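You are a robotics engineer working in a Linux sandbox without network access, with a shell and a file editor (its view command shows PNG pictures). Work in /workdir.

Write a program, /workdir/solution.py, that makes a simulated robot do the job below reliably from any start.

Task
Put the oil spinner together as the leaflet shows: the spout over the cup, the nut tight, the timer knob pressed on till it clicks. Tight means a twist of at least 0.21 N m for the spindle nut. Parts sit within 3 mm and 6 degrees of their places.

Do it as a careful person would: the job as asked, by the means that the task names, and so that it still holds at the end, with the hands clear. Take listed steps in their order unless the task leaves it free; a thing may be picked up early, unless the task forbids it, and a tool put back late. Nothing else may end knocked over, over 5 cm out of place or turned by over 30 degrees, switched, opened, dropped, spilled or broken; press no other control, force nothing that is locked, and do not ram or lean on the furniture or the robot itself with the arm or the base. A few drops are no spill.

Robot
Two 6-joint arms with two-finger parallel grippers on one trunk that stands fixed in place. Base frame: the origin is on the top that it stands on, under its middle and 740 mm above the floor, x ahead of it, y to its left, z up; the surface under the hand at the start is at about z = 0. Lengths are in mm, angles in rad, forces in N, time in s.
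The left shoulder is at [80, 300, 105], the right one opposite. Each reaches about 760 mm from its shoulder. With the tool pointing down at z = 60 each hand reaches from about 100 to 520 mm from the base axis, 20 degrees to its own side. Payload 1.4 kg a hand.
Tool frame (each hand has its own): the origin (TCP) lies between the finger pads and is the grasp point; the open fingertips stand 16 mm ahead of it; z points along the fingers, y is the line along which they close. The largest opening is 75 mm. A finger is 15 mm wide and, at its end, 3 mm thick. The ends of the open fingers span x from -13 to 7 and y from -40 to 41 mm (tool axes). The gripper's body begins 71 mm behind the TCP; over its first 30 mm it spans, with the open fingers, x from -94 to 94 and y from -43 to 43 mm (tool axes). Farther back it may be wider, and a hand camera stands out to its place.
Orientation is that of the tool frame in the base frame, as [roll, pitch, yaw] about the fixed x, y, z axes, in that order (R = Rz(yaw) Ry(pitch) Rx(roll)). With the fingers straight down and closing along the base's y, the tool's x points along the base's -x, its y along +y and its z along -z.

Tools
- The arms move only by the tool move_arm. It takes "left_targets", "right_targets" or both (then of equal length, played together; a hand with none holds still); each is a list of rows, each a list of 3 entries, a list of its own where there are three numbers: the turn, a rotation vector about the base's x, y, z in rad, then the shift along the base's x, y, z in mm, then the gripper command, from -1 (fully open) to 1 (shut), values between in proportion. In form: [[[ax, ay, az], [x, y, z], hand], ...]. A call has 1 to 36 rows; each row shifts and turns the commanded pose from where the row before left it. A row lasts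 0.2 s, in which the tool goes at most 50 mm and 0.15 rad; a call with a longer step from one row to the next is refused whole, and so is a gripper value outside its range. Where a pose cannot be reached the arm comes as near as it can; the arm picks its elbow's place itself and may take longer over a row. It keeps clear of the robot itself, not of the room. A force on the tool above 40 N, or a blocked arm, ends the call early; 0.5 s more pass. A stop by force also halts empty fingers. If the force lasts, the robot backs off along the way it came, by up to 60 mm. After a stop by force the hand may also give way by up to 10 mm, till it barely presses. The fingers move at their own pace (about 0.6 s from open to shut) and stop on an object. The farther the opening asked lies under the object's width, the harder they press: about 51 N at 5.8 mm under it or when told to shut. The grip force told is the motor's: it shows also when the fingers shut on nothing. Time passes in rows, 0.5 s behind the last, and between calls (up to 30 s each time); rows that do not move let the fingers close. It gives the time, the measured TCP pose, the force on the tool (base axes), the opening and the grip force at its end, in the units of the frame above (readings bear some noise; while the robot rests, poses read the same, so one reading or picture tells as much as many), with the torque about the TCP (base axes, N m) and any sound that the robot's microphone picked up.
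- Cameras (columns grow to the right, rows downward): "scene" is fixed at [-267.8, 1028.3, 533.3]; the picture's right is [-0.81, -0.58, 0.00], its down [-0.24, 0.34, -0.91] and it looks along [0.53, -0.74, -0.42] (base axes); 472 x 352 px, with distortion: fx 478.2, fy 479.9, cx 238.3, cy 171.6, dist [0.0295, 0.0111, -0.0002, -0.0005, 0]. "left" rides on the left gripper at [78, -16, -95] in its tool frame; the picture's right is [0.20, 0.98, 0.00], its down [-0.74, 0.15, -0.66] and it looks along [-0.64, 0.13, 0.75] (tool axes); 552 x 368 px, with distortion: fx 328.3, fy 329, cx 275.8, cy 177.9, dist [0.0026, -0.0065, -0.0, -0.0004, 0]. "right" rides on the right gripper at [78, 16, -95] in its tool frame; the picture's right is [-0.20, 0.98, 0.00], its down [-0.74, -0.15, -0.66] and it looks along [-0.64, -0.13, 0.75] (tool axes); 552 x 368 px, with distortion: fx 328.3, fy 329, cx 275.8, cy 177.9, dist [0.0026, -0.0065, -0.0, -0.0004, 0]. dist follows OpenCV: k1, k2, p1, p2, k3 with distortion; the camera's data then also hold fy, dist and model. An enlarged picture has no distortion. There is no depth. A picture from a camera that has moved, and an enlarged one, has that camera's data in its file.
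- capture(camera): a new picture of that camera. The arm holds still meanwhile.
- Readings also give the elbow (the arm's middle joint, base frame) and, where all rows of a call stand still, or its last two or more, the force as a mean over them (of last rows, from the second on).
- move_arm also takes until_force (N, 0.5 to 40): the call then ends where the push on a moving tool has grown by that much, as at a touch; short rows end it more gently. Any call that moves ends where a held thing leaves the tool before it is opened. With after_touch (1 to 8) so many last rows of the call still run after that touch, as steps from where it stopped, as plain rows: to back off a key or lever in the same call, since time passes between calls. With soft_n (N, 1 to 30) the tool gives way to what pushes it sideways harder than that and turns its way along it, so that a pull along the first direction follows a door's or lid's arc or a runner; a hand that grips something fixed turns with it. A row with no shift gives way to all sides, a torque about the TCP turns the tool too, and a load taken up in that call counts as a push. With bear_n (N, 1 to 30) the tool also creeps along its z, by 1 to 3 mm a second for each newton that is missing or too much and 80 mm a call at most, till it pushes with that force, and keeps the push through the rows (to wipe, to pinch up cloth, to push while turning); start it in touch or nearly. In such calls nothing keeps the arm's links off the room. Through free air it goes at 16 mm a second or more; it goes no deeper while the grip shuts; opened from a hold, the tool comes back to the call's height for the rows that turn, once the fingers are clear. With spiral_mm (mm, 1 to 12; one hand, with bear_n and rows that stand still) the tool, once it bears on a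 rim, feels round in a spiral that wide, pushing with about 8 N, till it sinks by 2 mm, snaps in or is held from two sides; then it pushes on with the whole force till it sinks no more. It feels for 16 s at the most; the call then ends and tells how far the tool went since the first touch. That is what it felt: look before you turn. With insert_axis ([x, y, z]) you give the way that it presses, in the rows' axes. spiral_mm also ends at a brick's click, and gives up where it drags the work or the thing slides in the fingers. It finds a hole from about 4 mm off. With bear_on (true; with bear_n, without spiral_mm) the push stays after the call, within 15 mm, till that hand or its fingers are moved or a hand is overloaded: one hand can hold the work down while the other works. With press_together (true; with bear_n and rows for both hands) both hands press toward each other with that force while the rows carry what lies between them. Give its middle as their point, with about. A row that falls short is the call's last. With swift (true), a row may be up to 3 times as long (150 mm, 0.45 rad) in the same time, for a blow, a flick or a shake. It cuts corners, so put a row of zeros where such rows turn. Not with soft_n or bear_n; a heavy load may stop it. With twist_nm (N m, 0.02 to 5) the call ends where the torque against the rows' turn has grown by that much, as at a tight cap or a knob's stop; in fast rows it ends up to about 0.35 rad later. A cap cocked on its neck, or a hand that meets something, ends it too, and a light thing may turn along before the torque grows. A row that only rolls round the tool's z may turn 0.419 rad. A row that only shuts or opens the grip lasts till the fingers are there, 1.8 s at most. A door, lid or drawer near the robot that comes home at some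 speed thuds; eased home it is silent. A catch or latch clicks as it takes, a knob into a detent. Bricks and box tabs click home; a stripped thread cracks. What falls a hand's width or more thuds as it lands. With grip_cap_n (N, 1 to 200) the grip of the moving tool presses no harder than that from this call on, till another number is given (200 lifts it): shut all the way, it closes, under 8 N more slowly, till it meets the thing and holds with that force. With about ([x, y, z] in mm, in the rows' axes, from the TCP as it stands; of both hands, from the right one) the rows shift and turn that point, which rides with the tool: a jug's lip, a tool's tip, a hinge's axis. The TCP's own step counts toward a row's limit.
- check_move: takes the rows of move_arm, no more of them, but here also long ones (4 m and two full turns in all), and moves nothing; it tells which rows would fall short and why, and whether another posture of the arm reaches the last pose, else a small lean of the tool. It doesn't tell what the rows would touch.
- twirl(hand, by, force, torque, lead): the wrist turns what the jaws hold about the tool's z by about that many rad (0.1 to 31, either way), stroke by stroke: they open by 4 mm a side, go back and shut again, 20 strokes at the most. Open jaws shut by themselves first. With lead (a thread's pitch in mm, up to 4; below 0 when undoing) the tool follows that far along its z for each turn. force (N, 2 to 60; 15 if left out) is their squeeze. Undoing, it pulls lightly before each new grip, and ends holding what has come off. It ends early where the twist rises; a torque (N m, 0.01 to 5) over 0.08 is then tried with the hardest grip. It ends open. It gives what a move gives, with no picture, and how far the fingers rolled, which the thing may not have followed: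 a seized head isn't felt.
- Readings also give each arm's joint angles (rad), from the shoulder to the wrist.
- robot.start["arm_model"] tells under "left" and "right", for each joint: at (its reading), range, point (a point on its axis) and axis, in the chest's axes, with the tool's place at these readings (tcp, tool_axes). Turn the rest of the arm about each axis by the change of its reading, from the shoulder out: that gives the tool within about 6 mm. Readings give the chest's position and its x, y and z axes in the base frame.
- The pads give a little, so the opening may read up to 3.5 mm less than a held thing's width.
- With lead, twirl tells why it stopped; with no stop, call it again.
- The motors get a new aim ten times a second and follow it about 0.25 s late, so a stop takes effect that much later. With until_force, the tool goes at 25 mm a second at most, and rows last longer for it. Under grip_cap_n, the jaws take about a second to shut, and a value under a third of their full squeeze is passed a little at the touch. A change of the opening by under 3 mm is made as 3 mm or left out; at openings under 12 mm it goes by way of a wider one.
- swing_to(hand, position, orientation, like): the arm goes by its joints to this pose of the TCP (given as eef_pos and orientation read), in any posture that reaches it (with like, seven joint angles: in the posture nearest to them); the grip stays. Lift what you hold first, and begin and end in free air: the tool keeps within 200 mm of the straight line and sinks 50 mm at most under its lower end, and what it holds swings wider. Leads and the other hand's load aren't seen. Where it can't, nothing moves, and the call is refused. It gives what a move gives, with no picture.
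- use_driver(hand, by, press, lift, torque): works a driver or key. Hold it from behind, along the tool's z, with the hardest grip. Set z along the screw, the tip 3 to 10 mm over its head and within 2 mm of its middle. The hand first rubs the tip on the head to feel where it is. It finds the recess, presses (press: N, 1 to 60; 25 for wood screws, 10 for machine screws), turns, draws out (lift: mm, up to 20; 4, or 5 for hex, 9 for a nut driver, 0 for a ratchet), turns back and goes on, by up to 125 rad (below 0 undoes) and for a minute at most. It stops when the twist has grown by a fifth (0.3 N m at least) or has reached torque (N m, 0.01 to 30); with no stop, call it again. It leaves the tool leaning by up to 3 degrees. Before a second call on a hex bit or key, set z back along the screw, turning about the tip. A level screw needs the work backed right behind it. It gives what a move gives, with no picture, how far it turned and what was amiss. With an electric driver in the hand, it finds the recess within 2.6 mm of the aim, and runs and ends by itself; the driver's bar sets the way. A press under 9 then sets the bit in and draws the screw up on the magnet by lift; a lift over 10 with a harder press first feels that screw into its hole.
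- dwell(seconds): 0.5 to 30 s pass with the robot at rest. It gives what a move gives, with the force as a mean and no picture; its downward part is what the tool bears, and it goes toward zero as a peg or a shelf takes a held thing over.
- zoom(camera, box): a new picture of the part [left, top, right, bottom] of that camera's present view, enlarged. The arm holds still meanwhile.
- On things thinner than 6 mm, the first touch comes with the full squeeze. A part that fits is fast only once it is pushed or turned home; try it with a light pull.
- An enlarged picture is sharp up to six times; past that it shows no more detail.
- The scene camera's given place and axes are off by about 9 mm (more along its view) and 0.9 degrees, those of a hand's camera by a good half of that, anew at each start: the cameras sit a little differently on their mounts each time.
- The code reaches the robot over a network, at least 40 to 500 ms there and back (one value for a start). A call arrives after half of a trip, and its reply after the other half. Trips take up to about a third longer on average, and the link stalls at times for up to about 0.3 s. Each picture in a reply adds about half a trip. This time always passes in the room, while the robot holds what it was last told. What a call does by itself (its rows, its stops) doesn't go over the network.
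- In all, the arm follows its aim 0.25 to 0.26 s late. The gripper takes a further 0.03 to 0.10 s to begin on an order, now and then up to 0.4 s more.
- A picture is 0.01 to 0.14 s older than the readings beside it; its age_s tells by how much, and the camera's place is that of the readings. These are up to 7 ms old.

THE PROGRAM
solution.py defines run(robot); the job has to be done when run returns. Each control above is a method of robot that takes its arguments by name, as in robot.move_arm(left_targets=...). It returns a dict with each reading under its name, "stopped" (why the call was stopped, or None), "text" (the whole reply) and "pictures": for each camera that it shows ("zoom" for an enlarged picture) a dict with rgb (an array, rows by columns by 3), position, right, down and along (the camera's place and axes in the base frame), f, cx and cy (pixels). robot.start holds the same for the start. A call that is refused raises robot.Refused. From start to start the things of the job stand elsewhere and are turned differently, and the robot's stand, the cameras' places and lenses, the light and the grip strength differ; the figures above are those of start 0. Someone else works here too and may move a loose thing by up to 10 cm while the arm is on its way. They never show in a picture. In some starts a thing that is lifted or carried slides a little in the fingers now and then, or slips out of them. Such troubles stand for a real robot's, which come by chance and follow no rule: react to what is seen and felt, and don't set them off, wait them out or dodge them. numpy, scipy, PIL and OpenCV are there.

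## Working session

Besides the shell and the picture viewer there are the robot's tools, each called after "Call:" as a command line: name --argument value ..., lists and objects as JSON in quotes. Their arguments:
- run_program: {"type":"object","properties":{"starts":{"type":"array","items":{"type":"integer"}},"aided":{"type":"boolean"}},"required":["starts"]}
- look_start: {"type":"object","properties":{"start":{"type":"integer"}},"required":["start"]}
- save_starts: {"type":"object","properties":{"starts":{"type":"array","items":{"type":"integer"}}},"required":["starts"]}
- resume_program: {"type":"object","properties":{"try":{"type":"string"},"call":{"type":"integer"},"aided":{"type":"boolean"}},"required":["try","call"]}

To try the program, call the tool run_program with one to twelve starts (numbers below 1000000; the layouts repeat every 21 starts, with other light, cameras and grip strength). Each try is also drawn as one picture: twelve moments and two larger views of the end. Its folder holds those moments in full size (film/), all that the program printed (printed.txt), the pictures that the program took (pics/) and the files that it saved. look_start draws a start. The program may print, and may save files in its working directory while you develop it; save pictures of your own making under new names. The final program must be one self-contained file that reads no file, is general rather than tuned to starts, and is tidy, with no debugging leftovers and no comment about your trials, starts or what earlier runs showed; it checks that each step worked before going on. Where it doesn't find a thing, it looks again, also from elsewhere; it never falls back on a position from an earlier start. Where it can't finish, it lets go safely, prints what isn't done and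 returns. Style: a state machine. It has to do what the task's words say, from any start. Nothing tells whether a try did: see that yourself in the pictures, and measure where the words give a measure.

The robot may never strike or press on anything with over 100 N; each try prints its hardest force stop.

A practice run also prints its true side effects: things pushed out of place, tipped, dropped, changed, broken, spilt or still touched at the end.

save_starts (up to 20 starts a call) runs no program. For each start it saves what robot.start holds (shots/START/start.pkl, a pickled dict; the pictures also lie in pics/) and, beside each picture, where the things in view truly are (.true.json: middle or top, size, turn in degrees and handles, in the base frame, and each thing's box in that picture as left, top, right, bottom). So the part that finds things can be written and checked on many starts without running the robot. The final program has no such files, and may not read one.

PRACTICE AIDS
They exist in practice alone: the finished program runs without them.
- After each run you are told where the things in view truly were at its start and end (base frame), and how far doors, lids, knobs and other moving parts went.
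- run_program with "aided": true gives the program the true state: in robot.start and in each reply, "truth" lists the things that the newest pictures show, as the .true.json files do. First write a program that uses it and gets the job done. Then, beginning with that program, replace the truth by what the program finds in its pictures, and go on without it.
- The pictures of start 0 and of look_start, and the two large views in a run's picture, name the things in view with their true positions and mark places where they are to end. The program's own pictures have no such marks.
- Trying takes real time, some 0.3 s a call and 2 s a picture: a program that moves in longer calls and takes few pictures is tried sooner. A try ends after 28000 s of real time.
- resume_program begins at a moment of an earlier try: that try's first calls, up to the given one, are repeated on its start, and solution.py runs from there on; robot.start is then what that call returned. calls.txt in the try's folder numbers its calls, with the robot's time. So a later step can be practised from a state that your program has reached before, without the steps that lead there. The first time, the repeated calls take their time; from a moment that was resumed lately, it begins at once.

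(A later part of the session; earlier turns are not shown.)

```bash
cd /workdir; cat mk.sh; wc -l dev/*.py; cat dev/a_core.py
```

```text
#!/bin/bash
cd /workdir/dev; cat a_core.py b_shapes.py b_vision.py c_world.py d_motion.py e_eyes.py f_task.py z_dev.py "$@" > /workdir/solution.py; python3 -m py_compile /workdir/solution.py
   36 dev/a1.py
   38 dev/a2.py
   38 dev/a3.py
   69 dev/a4.py
   29 dev/a5.py
   18 dev/a6.py
  161 dev/a_core.py
  127 dev/b_shapes.py
  256 dev/b_vision.py
  210 dev/c_world.py
  215 dev/d_motion.py
   23 dev/e1.py
   15 dev/e2.py
   53 dev/e3.py
  199 dev/e_eyes.py
   53 dev/f_task.py
   42 dev/kin.py
   20 dev/off.py
   11 dev/sh0.py
   11 dev/vis.py
    1 dev/x.py
   21 dev/xh.py
   68 dev/z_dev.py
 1714 total
"""Assembles the oil spinner: cup, drum, seal, hub, basket, nut, lid, timer knob.

The hand cameras fit shape models to edges. One Kalman filter holds the places of
the parts together with the arms' joint and camera errors, so that every picture
also calibrates the arm that took it. Lengths are in mm, angles in rad.
"""
from dataclasses import dataclass, field

import cv2
import numpy as np
from scipy.ndimage import gaussian_filter1d, maximum_filter, maximum_filter1d
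from scipy.spatial import ConvexHull
from scipy.spatial.transform import Rotation

PI = np.pi
DEG = PI / 180
UP = np.array([0.0, 0.0, 1.0])
HANDS = ("left", "right")
SIDE = {"left": 1, "right": -1}
OTHER = {"left": "right", "right": "left"}


# ---------------------------------------------------------------- geometry

def turn(axis, angle):
    """Rotation(s) about the x (0), y (1) or z (2) axis."""
    angle = np.asarray(angle, float)
    i, j = (axis + 1) % 3, (axis + 2) % 3
    rot = np.zeros(angle.shape + (3, 3))
    rot[..., axis, axis] = 1
    rot[..., i, i] = rot[..., j, j] = np.cos(angle)
    rot[..., j, i] = np.sin(angle)
    rot[..., i, j] = -rot[..., j, i]
    return rot


def frame(position=(0, 0, 0), rot=np.eye(3)):
    position, rot = np.asarray(position, float), np.asarray(rot, float)
    pose = np.zeros(np.broadcast_shapes(position.shape[:-1], rot.shape[:-2]) + (4, 4))
    pose[..., :3, :3], pose[..., :3, 3], pose[..., 3, 3] = rot, position, 1
    return pose


def inverse(pose):
    return np.linalg.inv(pose)


def apply(pose, points):
    """Points (n, 3) carried by one pose, or by each of many."""
    return np.asarray(points, float) @ np.swapaxes(pose[..., :3, :3], -1, -2) + pose[..., None, :3, 3]


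def from_twist(twist):
    return frame(twist[..., :3], Rotation.from_rotvec(twist[..., 3:]).as_matrix())


def to_twist(pose):
    return np.concatenate([pose[..., :3, 3], Rotation.from_matrix(pose[..., :3, :3]).as_rotvec()], -1)


def shifted(pose, shift):
    return frame(pose[..., :3, 3] + shift, pose[..., :3, :3])


def turned_about(pose, point, angle):
    """The pose turned about the vertical through a point."""
    rot = turn(2, angle)
    return frame(point - rot @ point, rot) @ pose


def wrap(angle):
    return (angle + PI) % (2 * PI) - PI


def yaw_of(pose):
    return np.arctan2(pose[1, 0], pose[0, 0])


def tilt_of(pose):
    return np.arccos(np.clip(pose[2, 2], -1, 1))


def spread(shift, angle):
    return np.concatenate([np.broadcast_to(shift, 3), np.broadcast_to(angle, 3) * DEG])


# ---------------------------------------------------------------- the arms

TOOL_DOWN = np.diag([-1.0, 1.0, -1.0])
UPPER_ARM = 264.0
FOREARM = np.array([245.0, 0.0, 60.0])
WRIST = 74.0
WRIST_TO_TCP = np.array([44.0, 0.0, 166.25])
JOINT_LOW = np.array([-2.5, -1.536, 0.42, -1.536, -1.35, -2.059])
JOINT_HIGH = np.array([2.5, 2.059, 3.0, 1.536, 1.35, 2.059])
FULL_GAP = 75.0


def root(hand):
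    return np.array([60.0, 300.0 * SIDE[hand], 105.0])


def attitude(heading, lean):
    """Tool axes with level jaws, the fingers leaning from the vertical towards the heading."""
    return turn(2, heading) @ turn(1, -np.asarray(lean)) @ TOOL_DOWN


def chain(hand, q):
    """The tool's pose and the arm's joints (shoulder, elbow, wrist, wrist middle)."""
    q = np.moveaxis(np.asarray(q, float), -1, 0)
    plane = turn(2, q[0])
    shoulder = root(hand) + 20 * plane[..., 0]
    elbow = shoulder + UPPER_ARM * (plane @ turn(1, q[1]))[..., 2]
    wrist = elbow + plane @ turn(1, q[1] + q[2] - PI / 2) @ FOREARM
    rot = plane @ turn(1, q[1] + q[2] + q[3] - PI)
    middle = wrist - WRIST * rot[..., 2]
    rot = rot @ turn(0, q[4]) @ turn(2, q[5]) @ TOOL_DOWN
    return frame(middle + rot @ WRIST_TO_TCP, rot), (shoulder, elbow, wrist, middle)


def forward(hand, q):
    return chain(hand, q)[0]


def solve(hand, pose):
    """Joint angles for tool pose(s), elbow up; a pose out of reach gives a stretched arm."""
    rot = pose[..., :3, :3]
    middle = pose[..., :3, 3] - rot @ WRIST_TO_TCP - root(hand)
    swing = np.arctan2(middle[..., 1], middle[..., 0])
    m = turn(2, -swing) @ rot @ TOOL_DOWN
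    pitch = np.arctan2(m[..., 0, 2], m[..., 2, 2])
    out = np.hypot(middle[..., 0], middle[..., 1]) - 20 + WRIST * np.sin(pitch)
    up = middle[..., 2] + WRIST * np.cos(pitch)
    span, fore = np.hypot(out, up), np.linalg.norm(FOREARM)
    corner = np.arccos(np.clip((UPPER_ARM ** 2 + span ** 2 - fore ** 2) / (2 * UPPER_ARM * span), -1, 1))
    lift = PI / 2 - np.arctan2(up, out) - corner
    slope = np.arctan2(up - UPPER_ARM * np.cos(lift), out - UPPER_ARM * np.sin(lift))
    bend = np.arctan2(FOREARM[2], FOREARM[0]) - slope + PI / 2 - lift
    bend = np.where(span < UPPER_ARM + fore, bend, 0.0)
    return np.stack([swing, lift, bend, wrap(pitch + PI - lift - bend),
                     np.arcsin(np.clip(-m[..., 1, 2], -1, 1)), np.arctan2(m[..., 1, 0], m[..., 1, 1])], -1)


def joint_room(q):
    return np.minimum(q - JOINT_LOW, JOINT_HIGH - q).min(-1)


def gravity_torques(hand, q, load):
    """Rough torques (N m) that the arm's weight and a load (kg, place in the tool) put on the joints."""
    tool, (shoulder, elbow, wrist, middle) = chain(hand, q)
    masses = [(1.4, (shoulder + elbow) / 2, 1), (1.0, (elbow + wrist) / 2, 2), (0.8, middle, 3),
              (0.7, apply(tool, [[-40, 0, -90]])[..., 0, :], 5), (load[0], apply(tool, [load[1]])[..., 0, :], 5)]
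    plane = turn(2, q[..., 0])
    side_axis = (plane @ turn(1, q[..., 1:4].sum(-1) - PI))[..., 0]
    joints = [(shoulder, plane[..., 1]), (elbow, plane[..., 1]), (wrist, plane[..., 1]),
              (middle, side_axis), (middle, -tool[..., :3, 2])]
    torques = np.zeros(q.shape)
    for index, (point, axis) in enumerate(joints, 1):
        arm = sum(mass * (place - point) for mass, place, last in masses if last >= index)
        torques[..., index] = 0.00981 * (arm[..., 0] * axis[..., 1] - arm[..., 1] * axis[..., 0])
    return torques
```

```bash
cd /workdir; cat dev/b_shapes.py dev/b_vision.py
```

```text
# ---------------------------------------------------------------- shapes

@dataclass
class Piece:
    """A convex piece whose outline, between two heights, shows as an edge."""
    points: np.ndarray
    colour: str = ""
    samples: int = 48
    slack: float = 0.25
    heights: tuple = (-np.inf, np.inf)


@dataclass
class Shape:
    """A part: its edges, its bulk as upright cylinders (x, y, radius, low, high, wall) and its grip."""
    pieces: list
    solids: list
    radius: float
    height: float
    colour: str = ""
    mass: float = 0.02
    grip_height: float = 0.0
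    grip_width: float = 0.0
    squeeze: float = 25.0
    lean: float = 25.0
    seat: tuple = (0, 0, 0)
    entry: float = 0.0
    skin: np.ndarray = field(init=False)

    def __post_init__(self):
        self.skin = np.vstack([lathe((radius, low), (radius, (low + high) / 2), (radius, high), at=(x, y),
                                     steps=int(6 + radius / 4)) for x, y, radius, low, high, _ in self.solids])


def lathe(*profile, at=(0, 0), steps=64):
    angles = np.linspace(0, 2 * PI, steps, endpoint=False)
    return np.vstack([np.column_stack([at[0] + r * np.cos(angles), at[1] + r * np.sin(angles), np.full(steps, z)])
                      for r, z in profile])


def fillet(radius, height, size):
    return [(radius - size + size * np.cos(a), height - size + size * np.sin(a)) for a in np.linspace(0, PI / 2, 5)]


def block(xs, ys, zs):
    return np.array([[x, y, z] for x in xs for y in ys for z in zs], float)


def washer(radius, height, bevel, colour):
    body = lathe((radius - bevel, 0), (radius, bevel), (radius, height - bevel), (radius - bevel, height))
    return [Piece(body, colour, 70), Piece(lathe((6.9, height)), "", 16)]


SPINDLE_TOP = 222.0
TIMER_X = 116.8
RING_X = -130.8
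TIMER_BOX = np.vstack([lathe((3.3, 6), *fillet(3.3, 55.1, 3.3), at=(x, y), steps=16)
                       for x in (73, 142) for y in (-26.8, 26.8)])
SPOUT = np.vstack([lathe((5.8, 0), steps=20)[:, ::-1] + end for end in ([88.7, 0, 18.1], [127.5, 0, 15.6])])
SHAPES = {
    "base": Shape(
        [Piece(lathe((90.5, 6), *fillet(90.5, 83.2, 8.8), (15, 86.1)), "blue", 90, 0.4),
         Piece(TIMER_BOX, "blue", 50, 0.4),
         Piece(lathe((4.5, 106), (4.5, 204), steps=24), "", 50, 0.25, (108, 202)),
         Piece(lathe((3.8, 204), (3.8, 220), (2.8, SPINDLE_TOP), steps=24), "", 24, 0.25, (206, np.inf)),
         Piece(lathe((15.7, 86), (15.7, 103), (12.7, 106)), "", 20, 0.4),
         Piece(lathe((3, 55), (3, 67.5), (2, 69), at=(TIMER_X, 0), steps=24), "", 14, 0.25, (56, np.inf))]
        + [Piece(block((-96.3, -92.1), (y - 2.5, y + 2.5), (70, 108.9)), "black", 14, 0.4, (84, np.inf))
           for y in (-10.3, 10.3)],
        [(0, 0, 90.5, 6, 84, 0), (0, 0, 15.7, 84, 106, 0), (0, 0, 4.5, 106, SPINDLE_TOP, 0),
         (TIMER_X, 0, 3, 55, 69, 0), (RING_X, 0, 32, 0, 13, 3), (-94, -10, 3.2, 70, 109, 0), (-94, 10, 3.2, 70, 109, 0)]
        + [(x, y, 17, 0, 55, 0) for x in (95, 113, 131) for y in (-15, 15)],
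        90.5, 80, "blue"),
    "cup": Shape(
        [Piece(lathe((25.4, 0), (26.4, 1), (28, 56)), "yellow", 70), Piece(lathe((26.4, 56)), "", 40)],
        [(0, 0, 27.2, 0, 56, 2)], 28, 56, "yellow",
        grip_height=42, grip_width=55, squeeze=9, seat=(RING_X, 0, 6), entry=13),
    "drum": Shape(
        [Piece(lathe((90, 126.5), (89, 128)), "", 80, 0.3), Piece(lathe((86, 127)), "", 80, 0.3),
         Piece(lathe((86.7, 0), (88.7, 2), (88.7, 120)), "", 70, 0.4, (-1, 118)), Piece(SPOUT, "", 30, 0.3),
         Piece(lathe((20.1, 19)), "", 16, 0.5)],
        [(0, 0, 89, 0, 128, 3), (0, 0, 87, 0, 2, 0), (0, 0, 20, 0, 19, 4)]
        + [(x, 0, 6, 11, 23, 0) for x in (98, 110, 122)],
        88, 128, "steel", mass=0.45, grip_height=108, grip_width=3, squeeze=200, lean=52,
        seat=(0, 0, 86), entry=SPINDLE_TOP),
    "seal": Shape(washer(22, 12, 1.5, "red"), [(0, 0, 22, 0, 12, 0)], 21, 12, "red",
                  grip_height=10.5, grip_width=44, squeeze=14, seat=(0, 0, 106), entry=SPINDLE_TOP),
    "hub": Shape(washer(27, 16, 0.8, "brass"), [(0, 0, 27, 0, 16, 0)], 26.5, 16, "brass", mass=0.2,
                 grip_height=11.5, grip_width=54, squeeze=30, seat=(0, 0, 118), entry=SPINDLE_TOP),
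    "basket": Shape(
        [Piece(lathe((75, 68.5), (74, 70)), "", 80, 0.3), Piece(lathe((72.4, 69)), "", 80, 0.3),
         Piece(lathe((10.7, 3), (10.7, 70)), "", 40, 0.3, (10, np.inf)), Piece(lathe((5.6, 69)), "black", 14, 0.4),
         Piece(lathe((74.4, 0), (74.4, 66)), "", 40, 0.8, (4, 64))],
        [(0, 0, 75, 0, 70, 2.5), (0, 0, 73, 0, 2, 0), (0, 0, 10.7, 0, 70, 0)], 73.7, 70, "steel", mass=0.2,
        grip_height=54, grip_width=21.4, squeeze=35, seat=(0, 0, 134), entry=SPINDLE_TOP),
    "nut": Shape(
        [Piece(lathe((15.8, 10.3), (15.8, 23), (15, 24)), "black", 60),
         Piece(lathe((7.6, 0), (7.6, 10.3)), "black", 24), Piece(lathe((5, 24)), "", 12)],
        [(0, 0, 16, 10.3, 24, 0), (0, 0, 7.6, 0, 10.3, 0)], 15.5, 24, "black",
        grip_height=19, grip_width=32, squeeze=22, lean=32, seat=(0, 0, 204), entry=SPINDLE_TOP),
    "lid": Shape(
        [Piece(lathe((14.6, 46.8), (15.6, 47.8), *fillet(15.6, 60, 2)), "black", 44),
         Piece(lathe((11.8, 34), (11.8, 46.8)), "black", 16, 0.4), Piece(lathe((92, 7.3), (92, 9.3)), "", 100, 0.4)],
        [(0, 0, 15.6, 46.8, 60, 0), (0, 0, 11.8, 34, 46.8, 0), (0, 0, 92, 7, 11, 0), (0, 0, 84.5, 0, 16, 0),
         (0, 0, 68, 16, 26, 0), (0, 0, 42, 26, 35, 0)], 15, 60, "black", mass=0.12,
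        grip_height=55, grip_width=31, squeeze=30, lean=35, seat=(0, 0, 207), entry=224),
    "knob": Shape(
        [Piece(lathe((15, 0), (15, 11.2), *fillet(13.9, 21, 3.3)), "white", 60)], [(0, 0, 15, 0, 21, 0)],
        13.5, 21, "white", grip_height=12, grip_width=30, squeeze=200, lean=0, seat=(TIMER_X, 0, 56), entry=69),
}
ORDER = ("cup", "drum", "seal", "hub", "basket", "nut", "lid", "knob")

# A finger, from its inner face outwards: height along the tool, reach along -x, thickness.
FINGER_LEVELS = [(16, -6, 3.5), (7, -14, 5), (-4, -25, 7.5), (-15, -38, 12), (-27, -54, 17), (-36, -72, 22),
                 (-43, -96, 27), (-57, -96, 28), (-70, -94, 22)]
FINGER = np.vstack([block(np.linspace(6.5, reach, int((6.5 - reach) / 11) + 2), (1, thickness), [z])
                    for z, reach, thickness in FINGER_LEVELS])
FINGER_PLANES = np.unique(ConvexHull(FINGER).equations.round(5), axis=0)
HOUSING = block(np.linspace(-94, 6, 7), np.linspace(-43, 43, 6), (-71, -88))
HOUSING_PLANES = np.unique(ConvexHull(np.vstack([HOUSING, block((-75, -13), (-31, 31), [-200])])).equations.round(5),
                           axis=0)
TIP = np.vstack([block((5.4, -5.3), (1.1, 2.7), [16]), block((6.4, -6.3), (1.1, 3.7), [15]),
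                 block((6.5, -23.1), (1.1, 7), [-4])])
FINGERTIPS = [Piece((TIP + [0, FULL_GAP / 2, 0]) * [1, side, 1], "black", 50, 0.2, (-2, np.inf)) for side in (1, -1)]
PAD = np.array([0.0, 0.0, 10.0])


# ---------------------------------------------------------------- pictures

def ramp(value, low, high):
    return np.clip((value - low) / (high - low), 0, 1)


def colour_match(rgb, colour):
    """How well colours (..., 3; 0 to 1) fit a named colour, from 0 to 1."""
    r, g, b = np.moveaxis(rgb, -1, 0)
    top = rgb.max(-1) + 0.02
    saturation = (top - 0.02 - rgb.min(-1)) / top
    if colour == "blue":
        return ramp((b - r) / top, 0.22, 0.42) * ramp((b - g) / top, -0.08, 0.04)
    if colour == "red":
        return ramp((r - g) / top, 0.3, 0.48) * ramp((g - b) / top, 0.3, 0.2)
    if colour == "yellow":
        return ramp((g - b) / top, 0.42, 0.6) * ramp(r / top, 0.6, 0.8)
    if colour == "brass":
        return ramp(saturation, 0.4, 0.75) * ramp((g - b) / top, 0.2, 0.35)
    if colour == "white":
        return ramp(saturation, 0.4, 0.22) * ramp(top, 0.25, 0.9)
    if colour == "black":
        return ramp(top, 0.48, 0.2) * ramp(saturation * top, 0.16, 0.08)
    return ramp(saturation * top, 0.3, 0.12)


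class Picture:
    """An undistorted picture, with what is needed to project into it."""

    def __init__(self, hand, shot):
        self.hand = hand
        self.focal = np.array([shot["f"], shot.get("fy", shot["f"])])
        self.centre = np.array([shot["cx"], shot["cy"]])
        rgb = np.ascontiguousarray(shot["rgb"])
        if np.any(shot.get("dist", 0)):
            matrix = np.array([[self.focal[0], 0, shot["cx"]], [0, self.focal[1], shot["cy"]], [0, 0, 1]])
            maps = cv2.initUndistortRectifyMap(matrix, np.asarray(shot["dist"], float), None, matrix,
                                               rgb.shape[1::-1], cv2.CV_32FC1)
            rgb = cv2.remap(rgb, *maps, cv2.INTER_LINEAR, borderMode=cv2.BORDER_REPLICATE)
        self.rgb = rgb.astype(np.float32) / 255
        self.size = np.array(rgb.shape[1::-1])

    def project(self, points):
        return points[..., :2] / np.maximum(points[..., 2:], 1.0) * self.focal + self.centre

    def contains(self, pixels, border=3):
        return ((pixels >= border) & (pixels <= self.size - 1 - border)).all(-1)

    def sample(self, pixels, image=None):
        pixels = pixels.astype(np.float32)
        return cv2.remap(self.rgb if image is None else image, pixels[..., 0], pixels[..., 1], cv2.INTER_LINEAR,
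                         borderMode=cv2.BORDER_REPLICATE)


def outline(picture, pose, piece):
    """Points on a convex piece's outline as a camera sees it, with their outward normals."""
    seen = apply(pose, piece.points)
    points, seen = piece.points[seen[:, 2] > 12], seen[seen[:, 2] > 12]
    if len(points) < 3:
        return np.zeros((0, 3)), np.zeros((0, 2))
    pixels = picture.project(seen)
    first = cv2.convexHull(pixels.astype(np.float32), returnPoints=False).ravel()
    second = np.roll(first, -1)
    edges = pixels[second] - pixels[first]
    lengths = np.linalg.norm(edges, axis=1) + 1e-9
    ends = np.cumsum(lengths)
    count = int(np.clip(ends[-1] / 4, 8, max(piece.samples, piece.samples * ends[-1] / 1200)))
    along = (np.arange(min(count, 600)) + 0.5) * ends[-1] / min(count, 600)
    edge = np.searchsorted(ends, along)
    share = 1 - (ends[edge] - along) / lengths[edge]
    near, far = seen[first[edge], 2], seen[second[edge], 2]
    share = share * near / (share * near + (1 - share) * far)
    result = points[first[edge]] + share[:, None] * (points[second[edge]] - points[first[edge]])
    normals = edges[edge][:, ::-1] * [1, -1] / lengths[edge, None]
    keep = (result[:, 2] >= piece.heights[0]) & (result[:, 2] <= piece.heights[1])
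    return result[keep], normals[keep]


def behind_solids(eye, points, solids):
    """Which points an upright cylinder hides from the eye (all in the cylinders' frame)."""
    hidden = np.zeros(points.shape[:-1], bool)
    ray = points - eye
    ray = ray * (1 - 1.5 / np.linalg.norm(ray, axis=-1, keepdims=True))
    flat = (ray[..., :2] ** 2).sum(-1) + 1e-9
    rise = np.where(abs(ray[..., 2]) < 1e-6, 1e-6, ray[..., 2])
    for x, y, radius, low, high, wall in solids:
        start = eye[..., :2] - [x, y]
        closest = -(ray[..., :2] * start).sum(-1) / flat
        square = closest ** 2 - ((start ** 2).sum(-1) - (radius - 1.2) ** 2) / flat
        half = np.sqrt(np.maximum(square, 0))
        levels = (low + 0.8 - eye[..., 2]) / rise, (high - 0.8 - eye[..., 2]) / rise
        enter, leave = np.maximum(np.minimum(*levels), 0), np.minimum(np.maximum(*levels), 1)
        if wall:
            hit = ((enter < closest - half) & (closest - half < leave)
                   | (enter < closest + half) & (closest + half < leave))
        else:
            hit = np.maximum(enter, closest - half) < np.minimum(leave, closest + half)
        hidden |= hit & (square > 0)
    return hidden


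def behind_hull(eye, points, planes, margin):
    """Which points a convex body, grown by a margin, hides from the eye."""
    start = eye @ planes[:, :3].T + planes[:, 3] - margin
    slope = (points - eye) @ planes[:, :3].T
    crossing = -start / np.where(abs(slope) < 1e-9, 1e-9, slope)
    enter = np.where(slope < 0, crossing, 0).max(-1)
    leave = np.where(slope >= 0, crossing, 1).min(-1)
    return enter < np.minimum(leave, 1)


def behind_gripper(eye, points, gap, margin):
    """Which points the gripper hides from the eye (all in the tool's frame)."""
    hidden = behind_hull(eye, points, HOUSING_PLANES, margin)
    for side in (1, -1):
        mirror, offset = np.array([1, side, 1]), np.array([0, gap / 2, 0])
        hidden |= behind_hull(eye * mirror - offset, points * mirror - offset, FINGER_PLANES, margin)
    return hidden


class Lines:
    """Short search lines across a model's outlines, and how much each place on them looks like the edge."""

    def __init__(self, picture, pose, pieces, visible, covariance, longest):
        parts = [outline(picture, pose, piece) for piece in pieces]
        which = np.concatenate([np.full(len(part[0]), i) for i, part in enumerate(parts)])
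        points, normals = (np.concatenate([part[k] for part in parts]) for k in (0, 1))
        seen = apply(pose, points)
        pixels = picture.project(seen)
        keep = picture.contains(pixels) & visible(points, pose)
        self.points, self.which, self.normals, self.pixels, seen = (
            a[keep] for a in (points, which, normals, pixels, seen))
        self.count = len(self.points)
        if self.count < 8:
            return
        self.scale = picture.focal[0] / seen[:, 2]
        across = np.column_stack([self.normals * picture.focal / seen[:, 2:], np.zeros(self.count)])
        across[:, 2] = -(across[:, :2] * seen[:, :2]).sum(1) / seen[:, 2]
        across = across @ pose[:3, :3]
        self.jacobian = np.hstack([across, np.cross(self.points, across)])
        self.noise = np.hypot(0.6, self.scale * np.array([piece.slack for piece in pieces])[self.which])
        doubt = np.sqrt(np.einsum("ni,ij,nj->n", self.jacobian, covariance, self.jacobian))
        self.reach = int(np.clip(3.2 * doubt.max() + 6, 8, longest))
        self.offsets = np.arange(-self.reach, self.reach + 1.0)
        self.strength = self._edges(picture, pieces)

    def _edges(self, picture, pieces):
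        grid = self.pixels[:, None] + self.offsets[:, None] * self.normals[:, None]
        tangent = self.normals[:, None, ::-1] * [1, -1]
        steps = np.arange(-3, 4.0)
        stack = np.stack([picture.sample(grid + step * tangent) for step in steps])
        colours = stack.mean(0)
        self.slope = np.linalg.norm(gaussian_filter1d(np.sqrt(colours + 0.01), 1.0, axis=1, order=1), axis=2)
        lengthwise = np.linalg.norm(np.sqrt(stack[4:].mean(0) + 0.01) - np.sqrt(stack[:3].mean(0) + 0.01), axis=2) / 4
        slope = np.maximum(self.slope - 0.7 * maximum_filter1d(lengthwise, 3, axis=1), 0)
        strength = slope ** 2 / (slope ** 2 + 0.009 ** 2) * (0.7 + 0.3 * ramp(slope, 0.01, 0.05))
        for index, piece in enumerate(pieces):
            rows = self.which == index
            if piece.colour and rows.any():
                match = np.pad(gaussian_filter1d(colour_match(colours[rows], piece.colour), 0.8, axis=1),
                               ((0, 0), (3, 3)), "edge")
                inner, outer = match[:, :-6], match[:, 6:]
                strength[rows] *= 0.08 + 0.92 * ramp(inner, 0.1, 0.5) * ramp(inner - outer, -0.25, 0.3)
        peaks = (self.slope >= maximum_filter1d(self.slope, 3, axis=1)) & picture.contains(grid, 2)
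        peaks[:, [0, -1]] = False
        return strength * peaks

    def support(self):
        """Each line's support for the edge lying at each offset."""
        gaps = self.offsets[:, None] - self.offsets
        width = np.median(self.noise) * 1.5
        near = min(int(3 * width) + 1, self.reach)
        padded = np.pad(self.strength, ((0, 0), (near, near)))
        return np.max([padded[:, near + k:near + k + len(gaps)] * np.exp(-0.5 * (k / width) ** 2)
                       for k in range(-near, near + 1)], axis=0)

    def consensus(self, mean, covariance, rng, tries=500):
        """The twist that most lines agree with, from random chains of edge choices."""
        twists, covariances = np.tile(mean, (tries, 1)), np.tile(covariance, (tries, 1, 1))
        weights = self.strength.max(1) + 0.02
        for line in rng.choice(self.count, (14, tries), p=weights / weights.sum()):
            row = self.jacobian[line]
            gain = np.einsum("tij,tj->ti", covariances, row)
            variance = (gain * row).sum(1) + 2 * self.noise[line] ** 2
            misses = self.offsets - (row * twists).sum(1)[:, None]
            odds = np.cumsum(self.strength[line] ** 2 * np.exp(-0.5 * misses ** 2 / variance[:, None]), axis=1)
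            draw = rng.random(tries) * (odds[:, -1] + 0.04)
            pick = np.minimum((odds < draw[:, None]).sum(1), len(self.offsets) - 1)
            step = gain * ((draw < odds[:, -1]) / variance)[:, None]
            twists += step * misses[np.arange(tries), pick][:, None]
            covariances -= step[:, :, None] * gain[:, None]
        support, precision = self.support(), np.linalg.inv(covariance)

        def worth(candidates):
            index = np.clip(np.rint(candidates @ self.jacobian.T).astype(int) + self.reach, 0, 2 * self.reach)
            away = candidates - mean
            return (support[np.arange(self.count), index].sum(1) * min(1.0, 80 / self.count)
                    - 0.35 * np.einsum("ti,ij,tj->t", away, precision, away))

        best = twists[np.argsort(-worth(twists))[:8]]
        best = np.array([self.refine(twist, mean, precision, (3, 2, 1.5))[0] for twist in best])
        return best[np.argmax(worth(best))]

    def refine(self, twist, mean, precision, widths):
        """Weighted least squares on the nearest edges: the twist, its equations and each line's weight."""
        rows = np.arange(self.count)
        dilution = max(1.0, self.count / 24)
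        for width in widths:
            misses = (self.offsets - (self.jacobian @ twist)[:, None]) / (width * self.noise[:, None])
            odds = self.strength * np.exp(-0.5 * misses ** 2)
            pick = np.clip(odds.argmax(1), 1, len(self.offsets) - 2)
            weight = odds[rows, pick]
            before, at, after = (self.slope[rows, pick + k] for k in (-1, 0, 1))
            found = self.offsets[pick] + np.clip((after - before) / (2 * (2 * at - before - after) + 1e-9), -0.5, 0.5)
            weighted = self.jacobian.T * weight / self.noise ** 2 / dilution
            information, vector = weighted @ self.jacobian, weighted @ found
            twist = np.linalg.solve(information + precision, vector + precision @ mean)
        return twist, information, vector, weight


@dataclass
class Fit:
    """A model's pose in a camera, and the equations that the edges give for a twist of that pose."""
    pose: np.ndarray
    information: np.ndarray
    vector: np.ndarray
    quality: float
    surprise: float
    lines: Lines
    weight: np.ndarray

    def share(self, index):
        rows = self.lines.which == index
        return self.weight[rows].sum() / max(rows.sum(), 6)


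def fit_model(picture, guess, covariance, pieces, visible, rng):
    """Fits a model to the picture's edges near a guessed pose; None where too little of it is in view."""
    pose, precision = guess, np.linalg.inv(covariance)
    for longest in (110, 30, 10, 8):
        mean = to_twist(inverse(pose) @ guess)
        lines = Lines(picture, pose, pieces, visible, covariance, longest)
        if lines.count < 8:
            return None
        if longest == 110:
            twist = lines.consensus(mean, covariance, rng)
        elif longest == 30:
            local = np.linalg.inv(precision + lines.jacobian.T @ lines.jacobian / lines.count / 4)
            twist = lines.consensus(local @ precision @ mean, local, rng, 200)
        else:
            twist, information, vector, weight = lines.refine(np.zeros(6), mean, precision, (2.5, 2, 2))
        pose = pose @ from_twist(twist)
    away = twist - mean
    return Fit(pose, information, vector - information @ twist, weight.mean(), away @ precision @ away, lines, weight)
```

```bash
cd /workdir; cat dev/c_world.py
```

```text
# ---------------------------------------------------------------- what is known of the world

ARM_DOUBT = np.concatenate([np.full(6, 1.2 * DEG), np.array([0, 0.1, 0.15, 0.4, 0.5, 0.5]) * DEG,
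                            np.array([0.15, 0.2, 0.2, 0.3, 0.3, 0.3]) * DEG, spread(3, 0.5)])
OFFSETS, FLEX, WANDER, MOUNT = (slice(k, k + 6) for k in range(0, 24, 6))


class World:
    """A Kalman filter over both arms' errors and the poses of the parts.

    An arm's true joints are its readings plus fixed offsets, flex under gravity and a
    slowly wandering rest. A part's pose is kept relative to what carries it: the table
    (None), the spinner's base or a hand.
    """

    def __init__(self, mounts):
        self.mounts = mounts
        self.slots = {hand: slice(24 * i, 24 * i + 24) for i, hand in enumerate(HANDS)}
        self.slots.update({name: slice(48 + 6 * i, 54 + 6 * i) for i, name in enumerate(SHAPES)})
        self.state = np.zeros(48 + 6 * len(SHAPES))
        self.covariance = np.diag(np.concatenate([ARM_DOUBT, ARM_DOUBT, np.zeros(6 * len(SHAPES))]) ** 2)
        self.poses, self.carrier, self.joints = {}, {}, {}
        self.gap = dict.fromkeys(HANDS, FULL_GAP)
        self.unexplored = SPINDLE_TOP + 15

    def held(self, hand):
        return next((name for name in self.poses if self.carrier[name] == hand), None)

    def load(self, hand):
        name = self.held(hand)
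        if name is None:
            return 0.0, np.zeros(3)
        return SHAPES[name].mass, apply(self.poses[name], [UP * SHAPES[name].height / 3])[0]

    def joint_errors(self, hand, q, state=None):
        arm = (self.state if state is None else state)[..., self.slots[hand]]
        return arm[..., OFFSETS] + arm[..., FLEX] * gravity_torques(hand, q, self.load(hand)) + arm[..., WANDER]

    def true_joints(self, hand, state=None):
        return self.joints[hand] + self.joint_errors(hand, self.joints[hand], state)

    def tool(self, hand, state=None):
        return forward(hand, self.true_joints(hand, state))

    def mount(self, hand, state=None):
        return self.mounts[hand] @ from_twist((self.state if state is None else state)[..., self.slots[hand]][..., MOUNT])

    def camera(self, hand, state=None):
        return self.tool(hand, state) @ self.mount(hand, state)

    def pose(self, name, state=None):
        if name in HANDS:
            return self.tool(name, state)
        pose = self.poses[name] if state is None else self.poses[name] @ from_twist(state[..., self.slots[name]])
        return pose if self.carrier[name] is None else self.pose(self.carrier[name], state) @ pose

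    def position(self, name):
        return self.pose(name)[:3, 3]

    def read(self, hand, joints, gap):
        """Takes new readings; the farther the arm went, the less its wandering error stays the same."""
        travel = np.linalg.norm(joints - self.joints.get(hand, joints))
        kept = np.exp(-travel / 1.0 - (0.01 if travel > 0.004 else 0))
        index = np.arange(len(self.state))[self.slots[hand]][WANDER]
        self.state[index] *= kept
        self.covariance[index] *= kept
        self.covariance[:, index] *= kept
        self.covariance[index, index] += (1 - kept ** 2) * ARM_DOUBT[WANDER] ** 2
        self.joints[hand], self.gap[hand] = joints, gap

    def put(self, name, pose, doubt, carrier=None):
        """Starts a part's estimate afresh from a pose in the base frame."""
        slot = self.slots[name]
        self.poses[name] = pose if carrier is None else inverse(self.pose(carrier)) @ pose
        self.carrier[name] = carrier
        self.covariance[slot], self.covariance[:, slot] = 0, 0
        self.covariance[slot, slot] = np.diag(doubt ** 2)

    def loosen(self, name, doubt):
        self.covariance[self.slots[name], self.slots[name]] += np.diag(doubt ** 2)

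    def forget(self, name):
        self.poses.pop(name, None)

    def snapshot(self):
        return self.state.copy(), self.covariance.copy(), dict(self.poses), dict(self.carrier)

    def restore(self, snapshot):
        self.state, self.covariance, self.poses, self.carrier = (item.copy() for item in snapshot)

    def linearise(self, hand, name, state):
        """A thing's pose in a hand's camera, and how its twist changes with the state."""
        step = 1e-5
        states = state + step * np.vstack([np.zeros(len(state)), np.eye(len(state))])
        poses = inverse(self.camera(hand, states)) @ self.pose(name, states)
        return poses[0], to_twist(inverse(poses[0]) @ poses[1:]).T / step

    def expect(self, hand, name):
        pose, jacobian = self.linearise(hand, name, self.state)
        return pose, jacobian @ self.covariance @ jacobian.T + np.diag(spread(0.1, 0.03) ** 2)

    def update(self, hand, name, fit):
        change = np.zeros(len(self.state))
        for _ in range(3):
            pose, jacobian = self.linearise(hand, name, self.state + change)
            twist = to_twist(inverse(fit.pose) @ pose) - jacobian @ change
            cross = self.covariance @ jacobian.T
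            gain = cross @ np.linalg.inv(np.eye(6) + fit.information @ jacobian @ cross)
            change = gain @ (fit.vector - fit.information @ twist)
        self.state += change
        self.covariance -= gain @ fit.information @ cross.T
        self.covariance = (self.covariance + self.covariance.T) / 2
        for part in self.poses:
            self.poses[part] = self.poses[part] @ from_twist(self.state[self.slots[part]])
        self.state[48:] = 0

    def hidden(self, eye, points, ignore=(), hands=HANDS):
        """Which points (base frame) the parts and the grippers hide from an eye."""
        result = np.zeros(np.broadcast_shapes(eye.shape, points.shape)[:-1], bool)
        eye = eye.reshape(eye.shape[:-2] + (-1, 3))
        for name in self.poses:
            if name not in ignore:
                back = inverse(self.pose(name))
                solids = SHAPES[name].solids[:2 if name == "lid" else None]
                result |= behind_solids(apply(back, eye), apply(back, points), solids)
        for hand in hands:
            back = inverse(self.tool(hand))
            result |= behind_gripper(apply(back, eye), apply(back, points), self.gap[hand], 1.5)
        return result

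    def clearance(self, hand, q, gap=None, held=None, ignore=(), floor=8.0):
        """The least distance from the arm, at each row of joint angles, to anything around it.

        held is a (name, pose in the tool) pair. Parts in ignore are no obstacle to the gripper;
        those in the ignored pair's place, floor included, are none to the held part.
        """
        points, radii, tool_count = arm_spheres(hand, q, self.gap[hand] if gap is None else gap, self.mounts[hand])
        if held:
            skin = apply(forward(hand, q) @ held[1], SHAPES[held[0]].skin).astype(np.float32)
            points = np.concatenate([skin, points], 1)
            radii = np.concatenate([np.zeros(skin.shape[1], np.float32), radii])
            tool_count += skin.shape[1]
        x, y, z = np.moveaxis(points, -1, 0)
        spinner_y = self.position("base")[1] if "base" in self.poses else 0.0
        leaflet = np.maximum(np.maximum((535 + 0.58 * z - x) * 0.86, abs(y - spinner_y) - 250), z - 270)
        pole = np.hypot(x + np.maximum(z - 60, 0) * 0.15, y) - 55
        distance = np.minimum(np.minimum(z - floor, 730 - x), np.minimum(leaflet, pole)) - radii
        least = distance.min(1)
        for name in self.poses:
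            if name not in ignore and self.carrier[name] != hand:
                least = np.minimum(least, solid_distance(apply(inverse(self.pose(name)).astype(np.float32), points),
                                                         radii, SHAPES[name].solids))
        others = link_spheres(OTHER[hand], self.true_joints(OTHER[hand]))
        least = np.minimum(least, sphere_distance(points[:, ::2], radii[::2], *others))
        shoulder, elbow = chain(hand, q)[1][:2]
        own = np.stack([shoulder - 70 * UP + [-20, 0, 0]] + [shoulder + s * (elbow - shoulder) for s in (0, 0.25, 0.5)], 1)
        own = np.linalg.norm(points[:, :tool_count:2, None] - own[:, None], axis=-1).min(-1)
        return np.minimum(least, (own - radii[:tool_count:2]).min(1) - 52)


def solid_distance(points, radii, solids):
    least = np.full(len(points), 1e3)
    reach = max(np.hypot(x, y) + radius for x, y, radius, *_ in solids)
    near = (np.hypot(points[..., 0], points[..., 1]) < reach + radii + 40) & (points[..., 2] < SPINDLE_TOP + radii + 40)
    if near.any():
        rows, columns = np.nonzero(near)
        px, py, pz = points[near].T
        distance = np.full(len(rows), 1e3)
        for x, y, radius, low, high, wall in solids:
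            out = np.hypot(px - x, py - y) - radius
            out = np.maximum(out, -out - wall) if wall else out
            over = np.maximum(low - pz, pz - high)
            gap = np.hypot(np.maximum(out, 0), np.maximum(over, 0)) + np.minimum(np.maximum(out, over), 0)
            distance = np.minimum(distance, gap)
        np.minimum.at(least, rows, distance - radii[columns])
    return least


def sphere_distance(points, radii, centres, sizes):
    squares = (points ** 2).sum(-1)[..., None] - 2 * points @ centres.T + (centres ** 2).sum(-1)
    return ((np.sqrt(np.maximum(squares, 0)) - sizes).min(-1) - radii).min(-1)


def link_spheres(hand, q):
    """A few large spheres that cover a whole arm."""
    tool, (shoulder, elbow, wrist, middle) = chain(hand, q)
    gripper = apply(tool, [[0, -30, -8], [0, 30, -8], [-45, -25, -62], [-45, 25, -62], [-44, 0, -125],
                           [80, 0, -100], [30, 0, -110]])
    links = [shoulder - 70 * UP, middle] + [a + share * (b - a) for a, b in ((shoulder, elbow), (elbow, wrist))
                                            for share in (0.1, 0.4, 0.7, 1.0)]
    return np.vstack([gripper, links]), np.array([30, 30, 62, 62, 50, 34, 25, 60, 70] + [55] * 8)


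def arm_spheres(hand, q, gap, mount):
    """Points with radii on the gripper, its camera and the outer links, for rows of joint angles."""
    tool, (_, elbow, wrist, middle) = chain(hand, q)
    camera = mount[:3, 3] - 6 * mount[:3, 2]
    stalk = [camera + share * (np.array([-18, 0, -118]) - camera) for share in np.linspace(0.15, 0.9, 7)]
    fingers = [(FINGER + [0, gap / 2, 0]) * [1, side, 1] for side in (1, -1)]
    motors = [[-44, 0, -108], [-44, 0, -135], [-44, 0, -166], [-85, 0, -103]]
    local = np.vstack([camera, stalk, motors, *fingers, HOUSING])
    radii = np.zeros(len(local))
    radii[:12] = [14] + [7] * 7 + [32, 32, 36, 20]
    outward = (turn(2, q[:, 0]) @ turn(1, q[:, 1:4].sum(-1) - PI))[..., 0]
    links = [middle + 55 * outward, middle + 80 * outward, (wrist + middle) / 2]
    links += [wrist + share * (elbow - wrist) for share in (0, 0.2, 0.4, 0.6, 0.8)]
    points = np.concatenate([apply(tool, local), np.stack(links, 1)], 1)
    return points.astype(np.float32), np.concatenate([radii, [38, 38, 40] + [48] * 5]).astype(np.float32), len(local)
```

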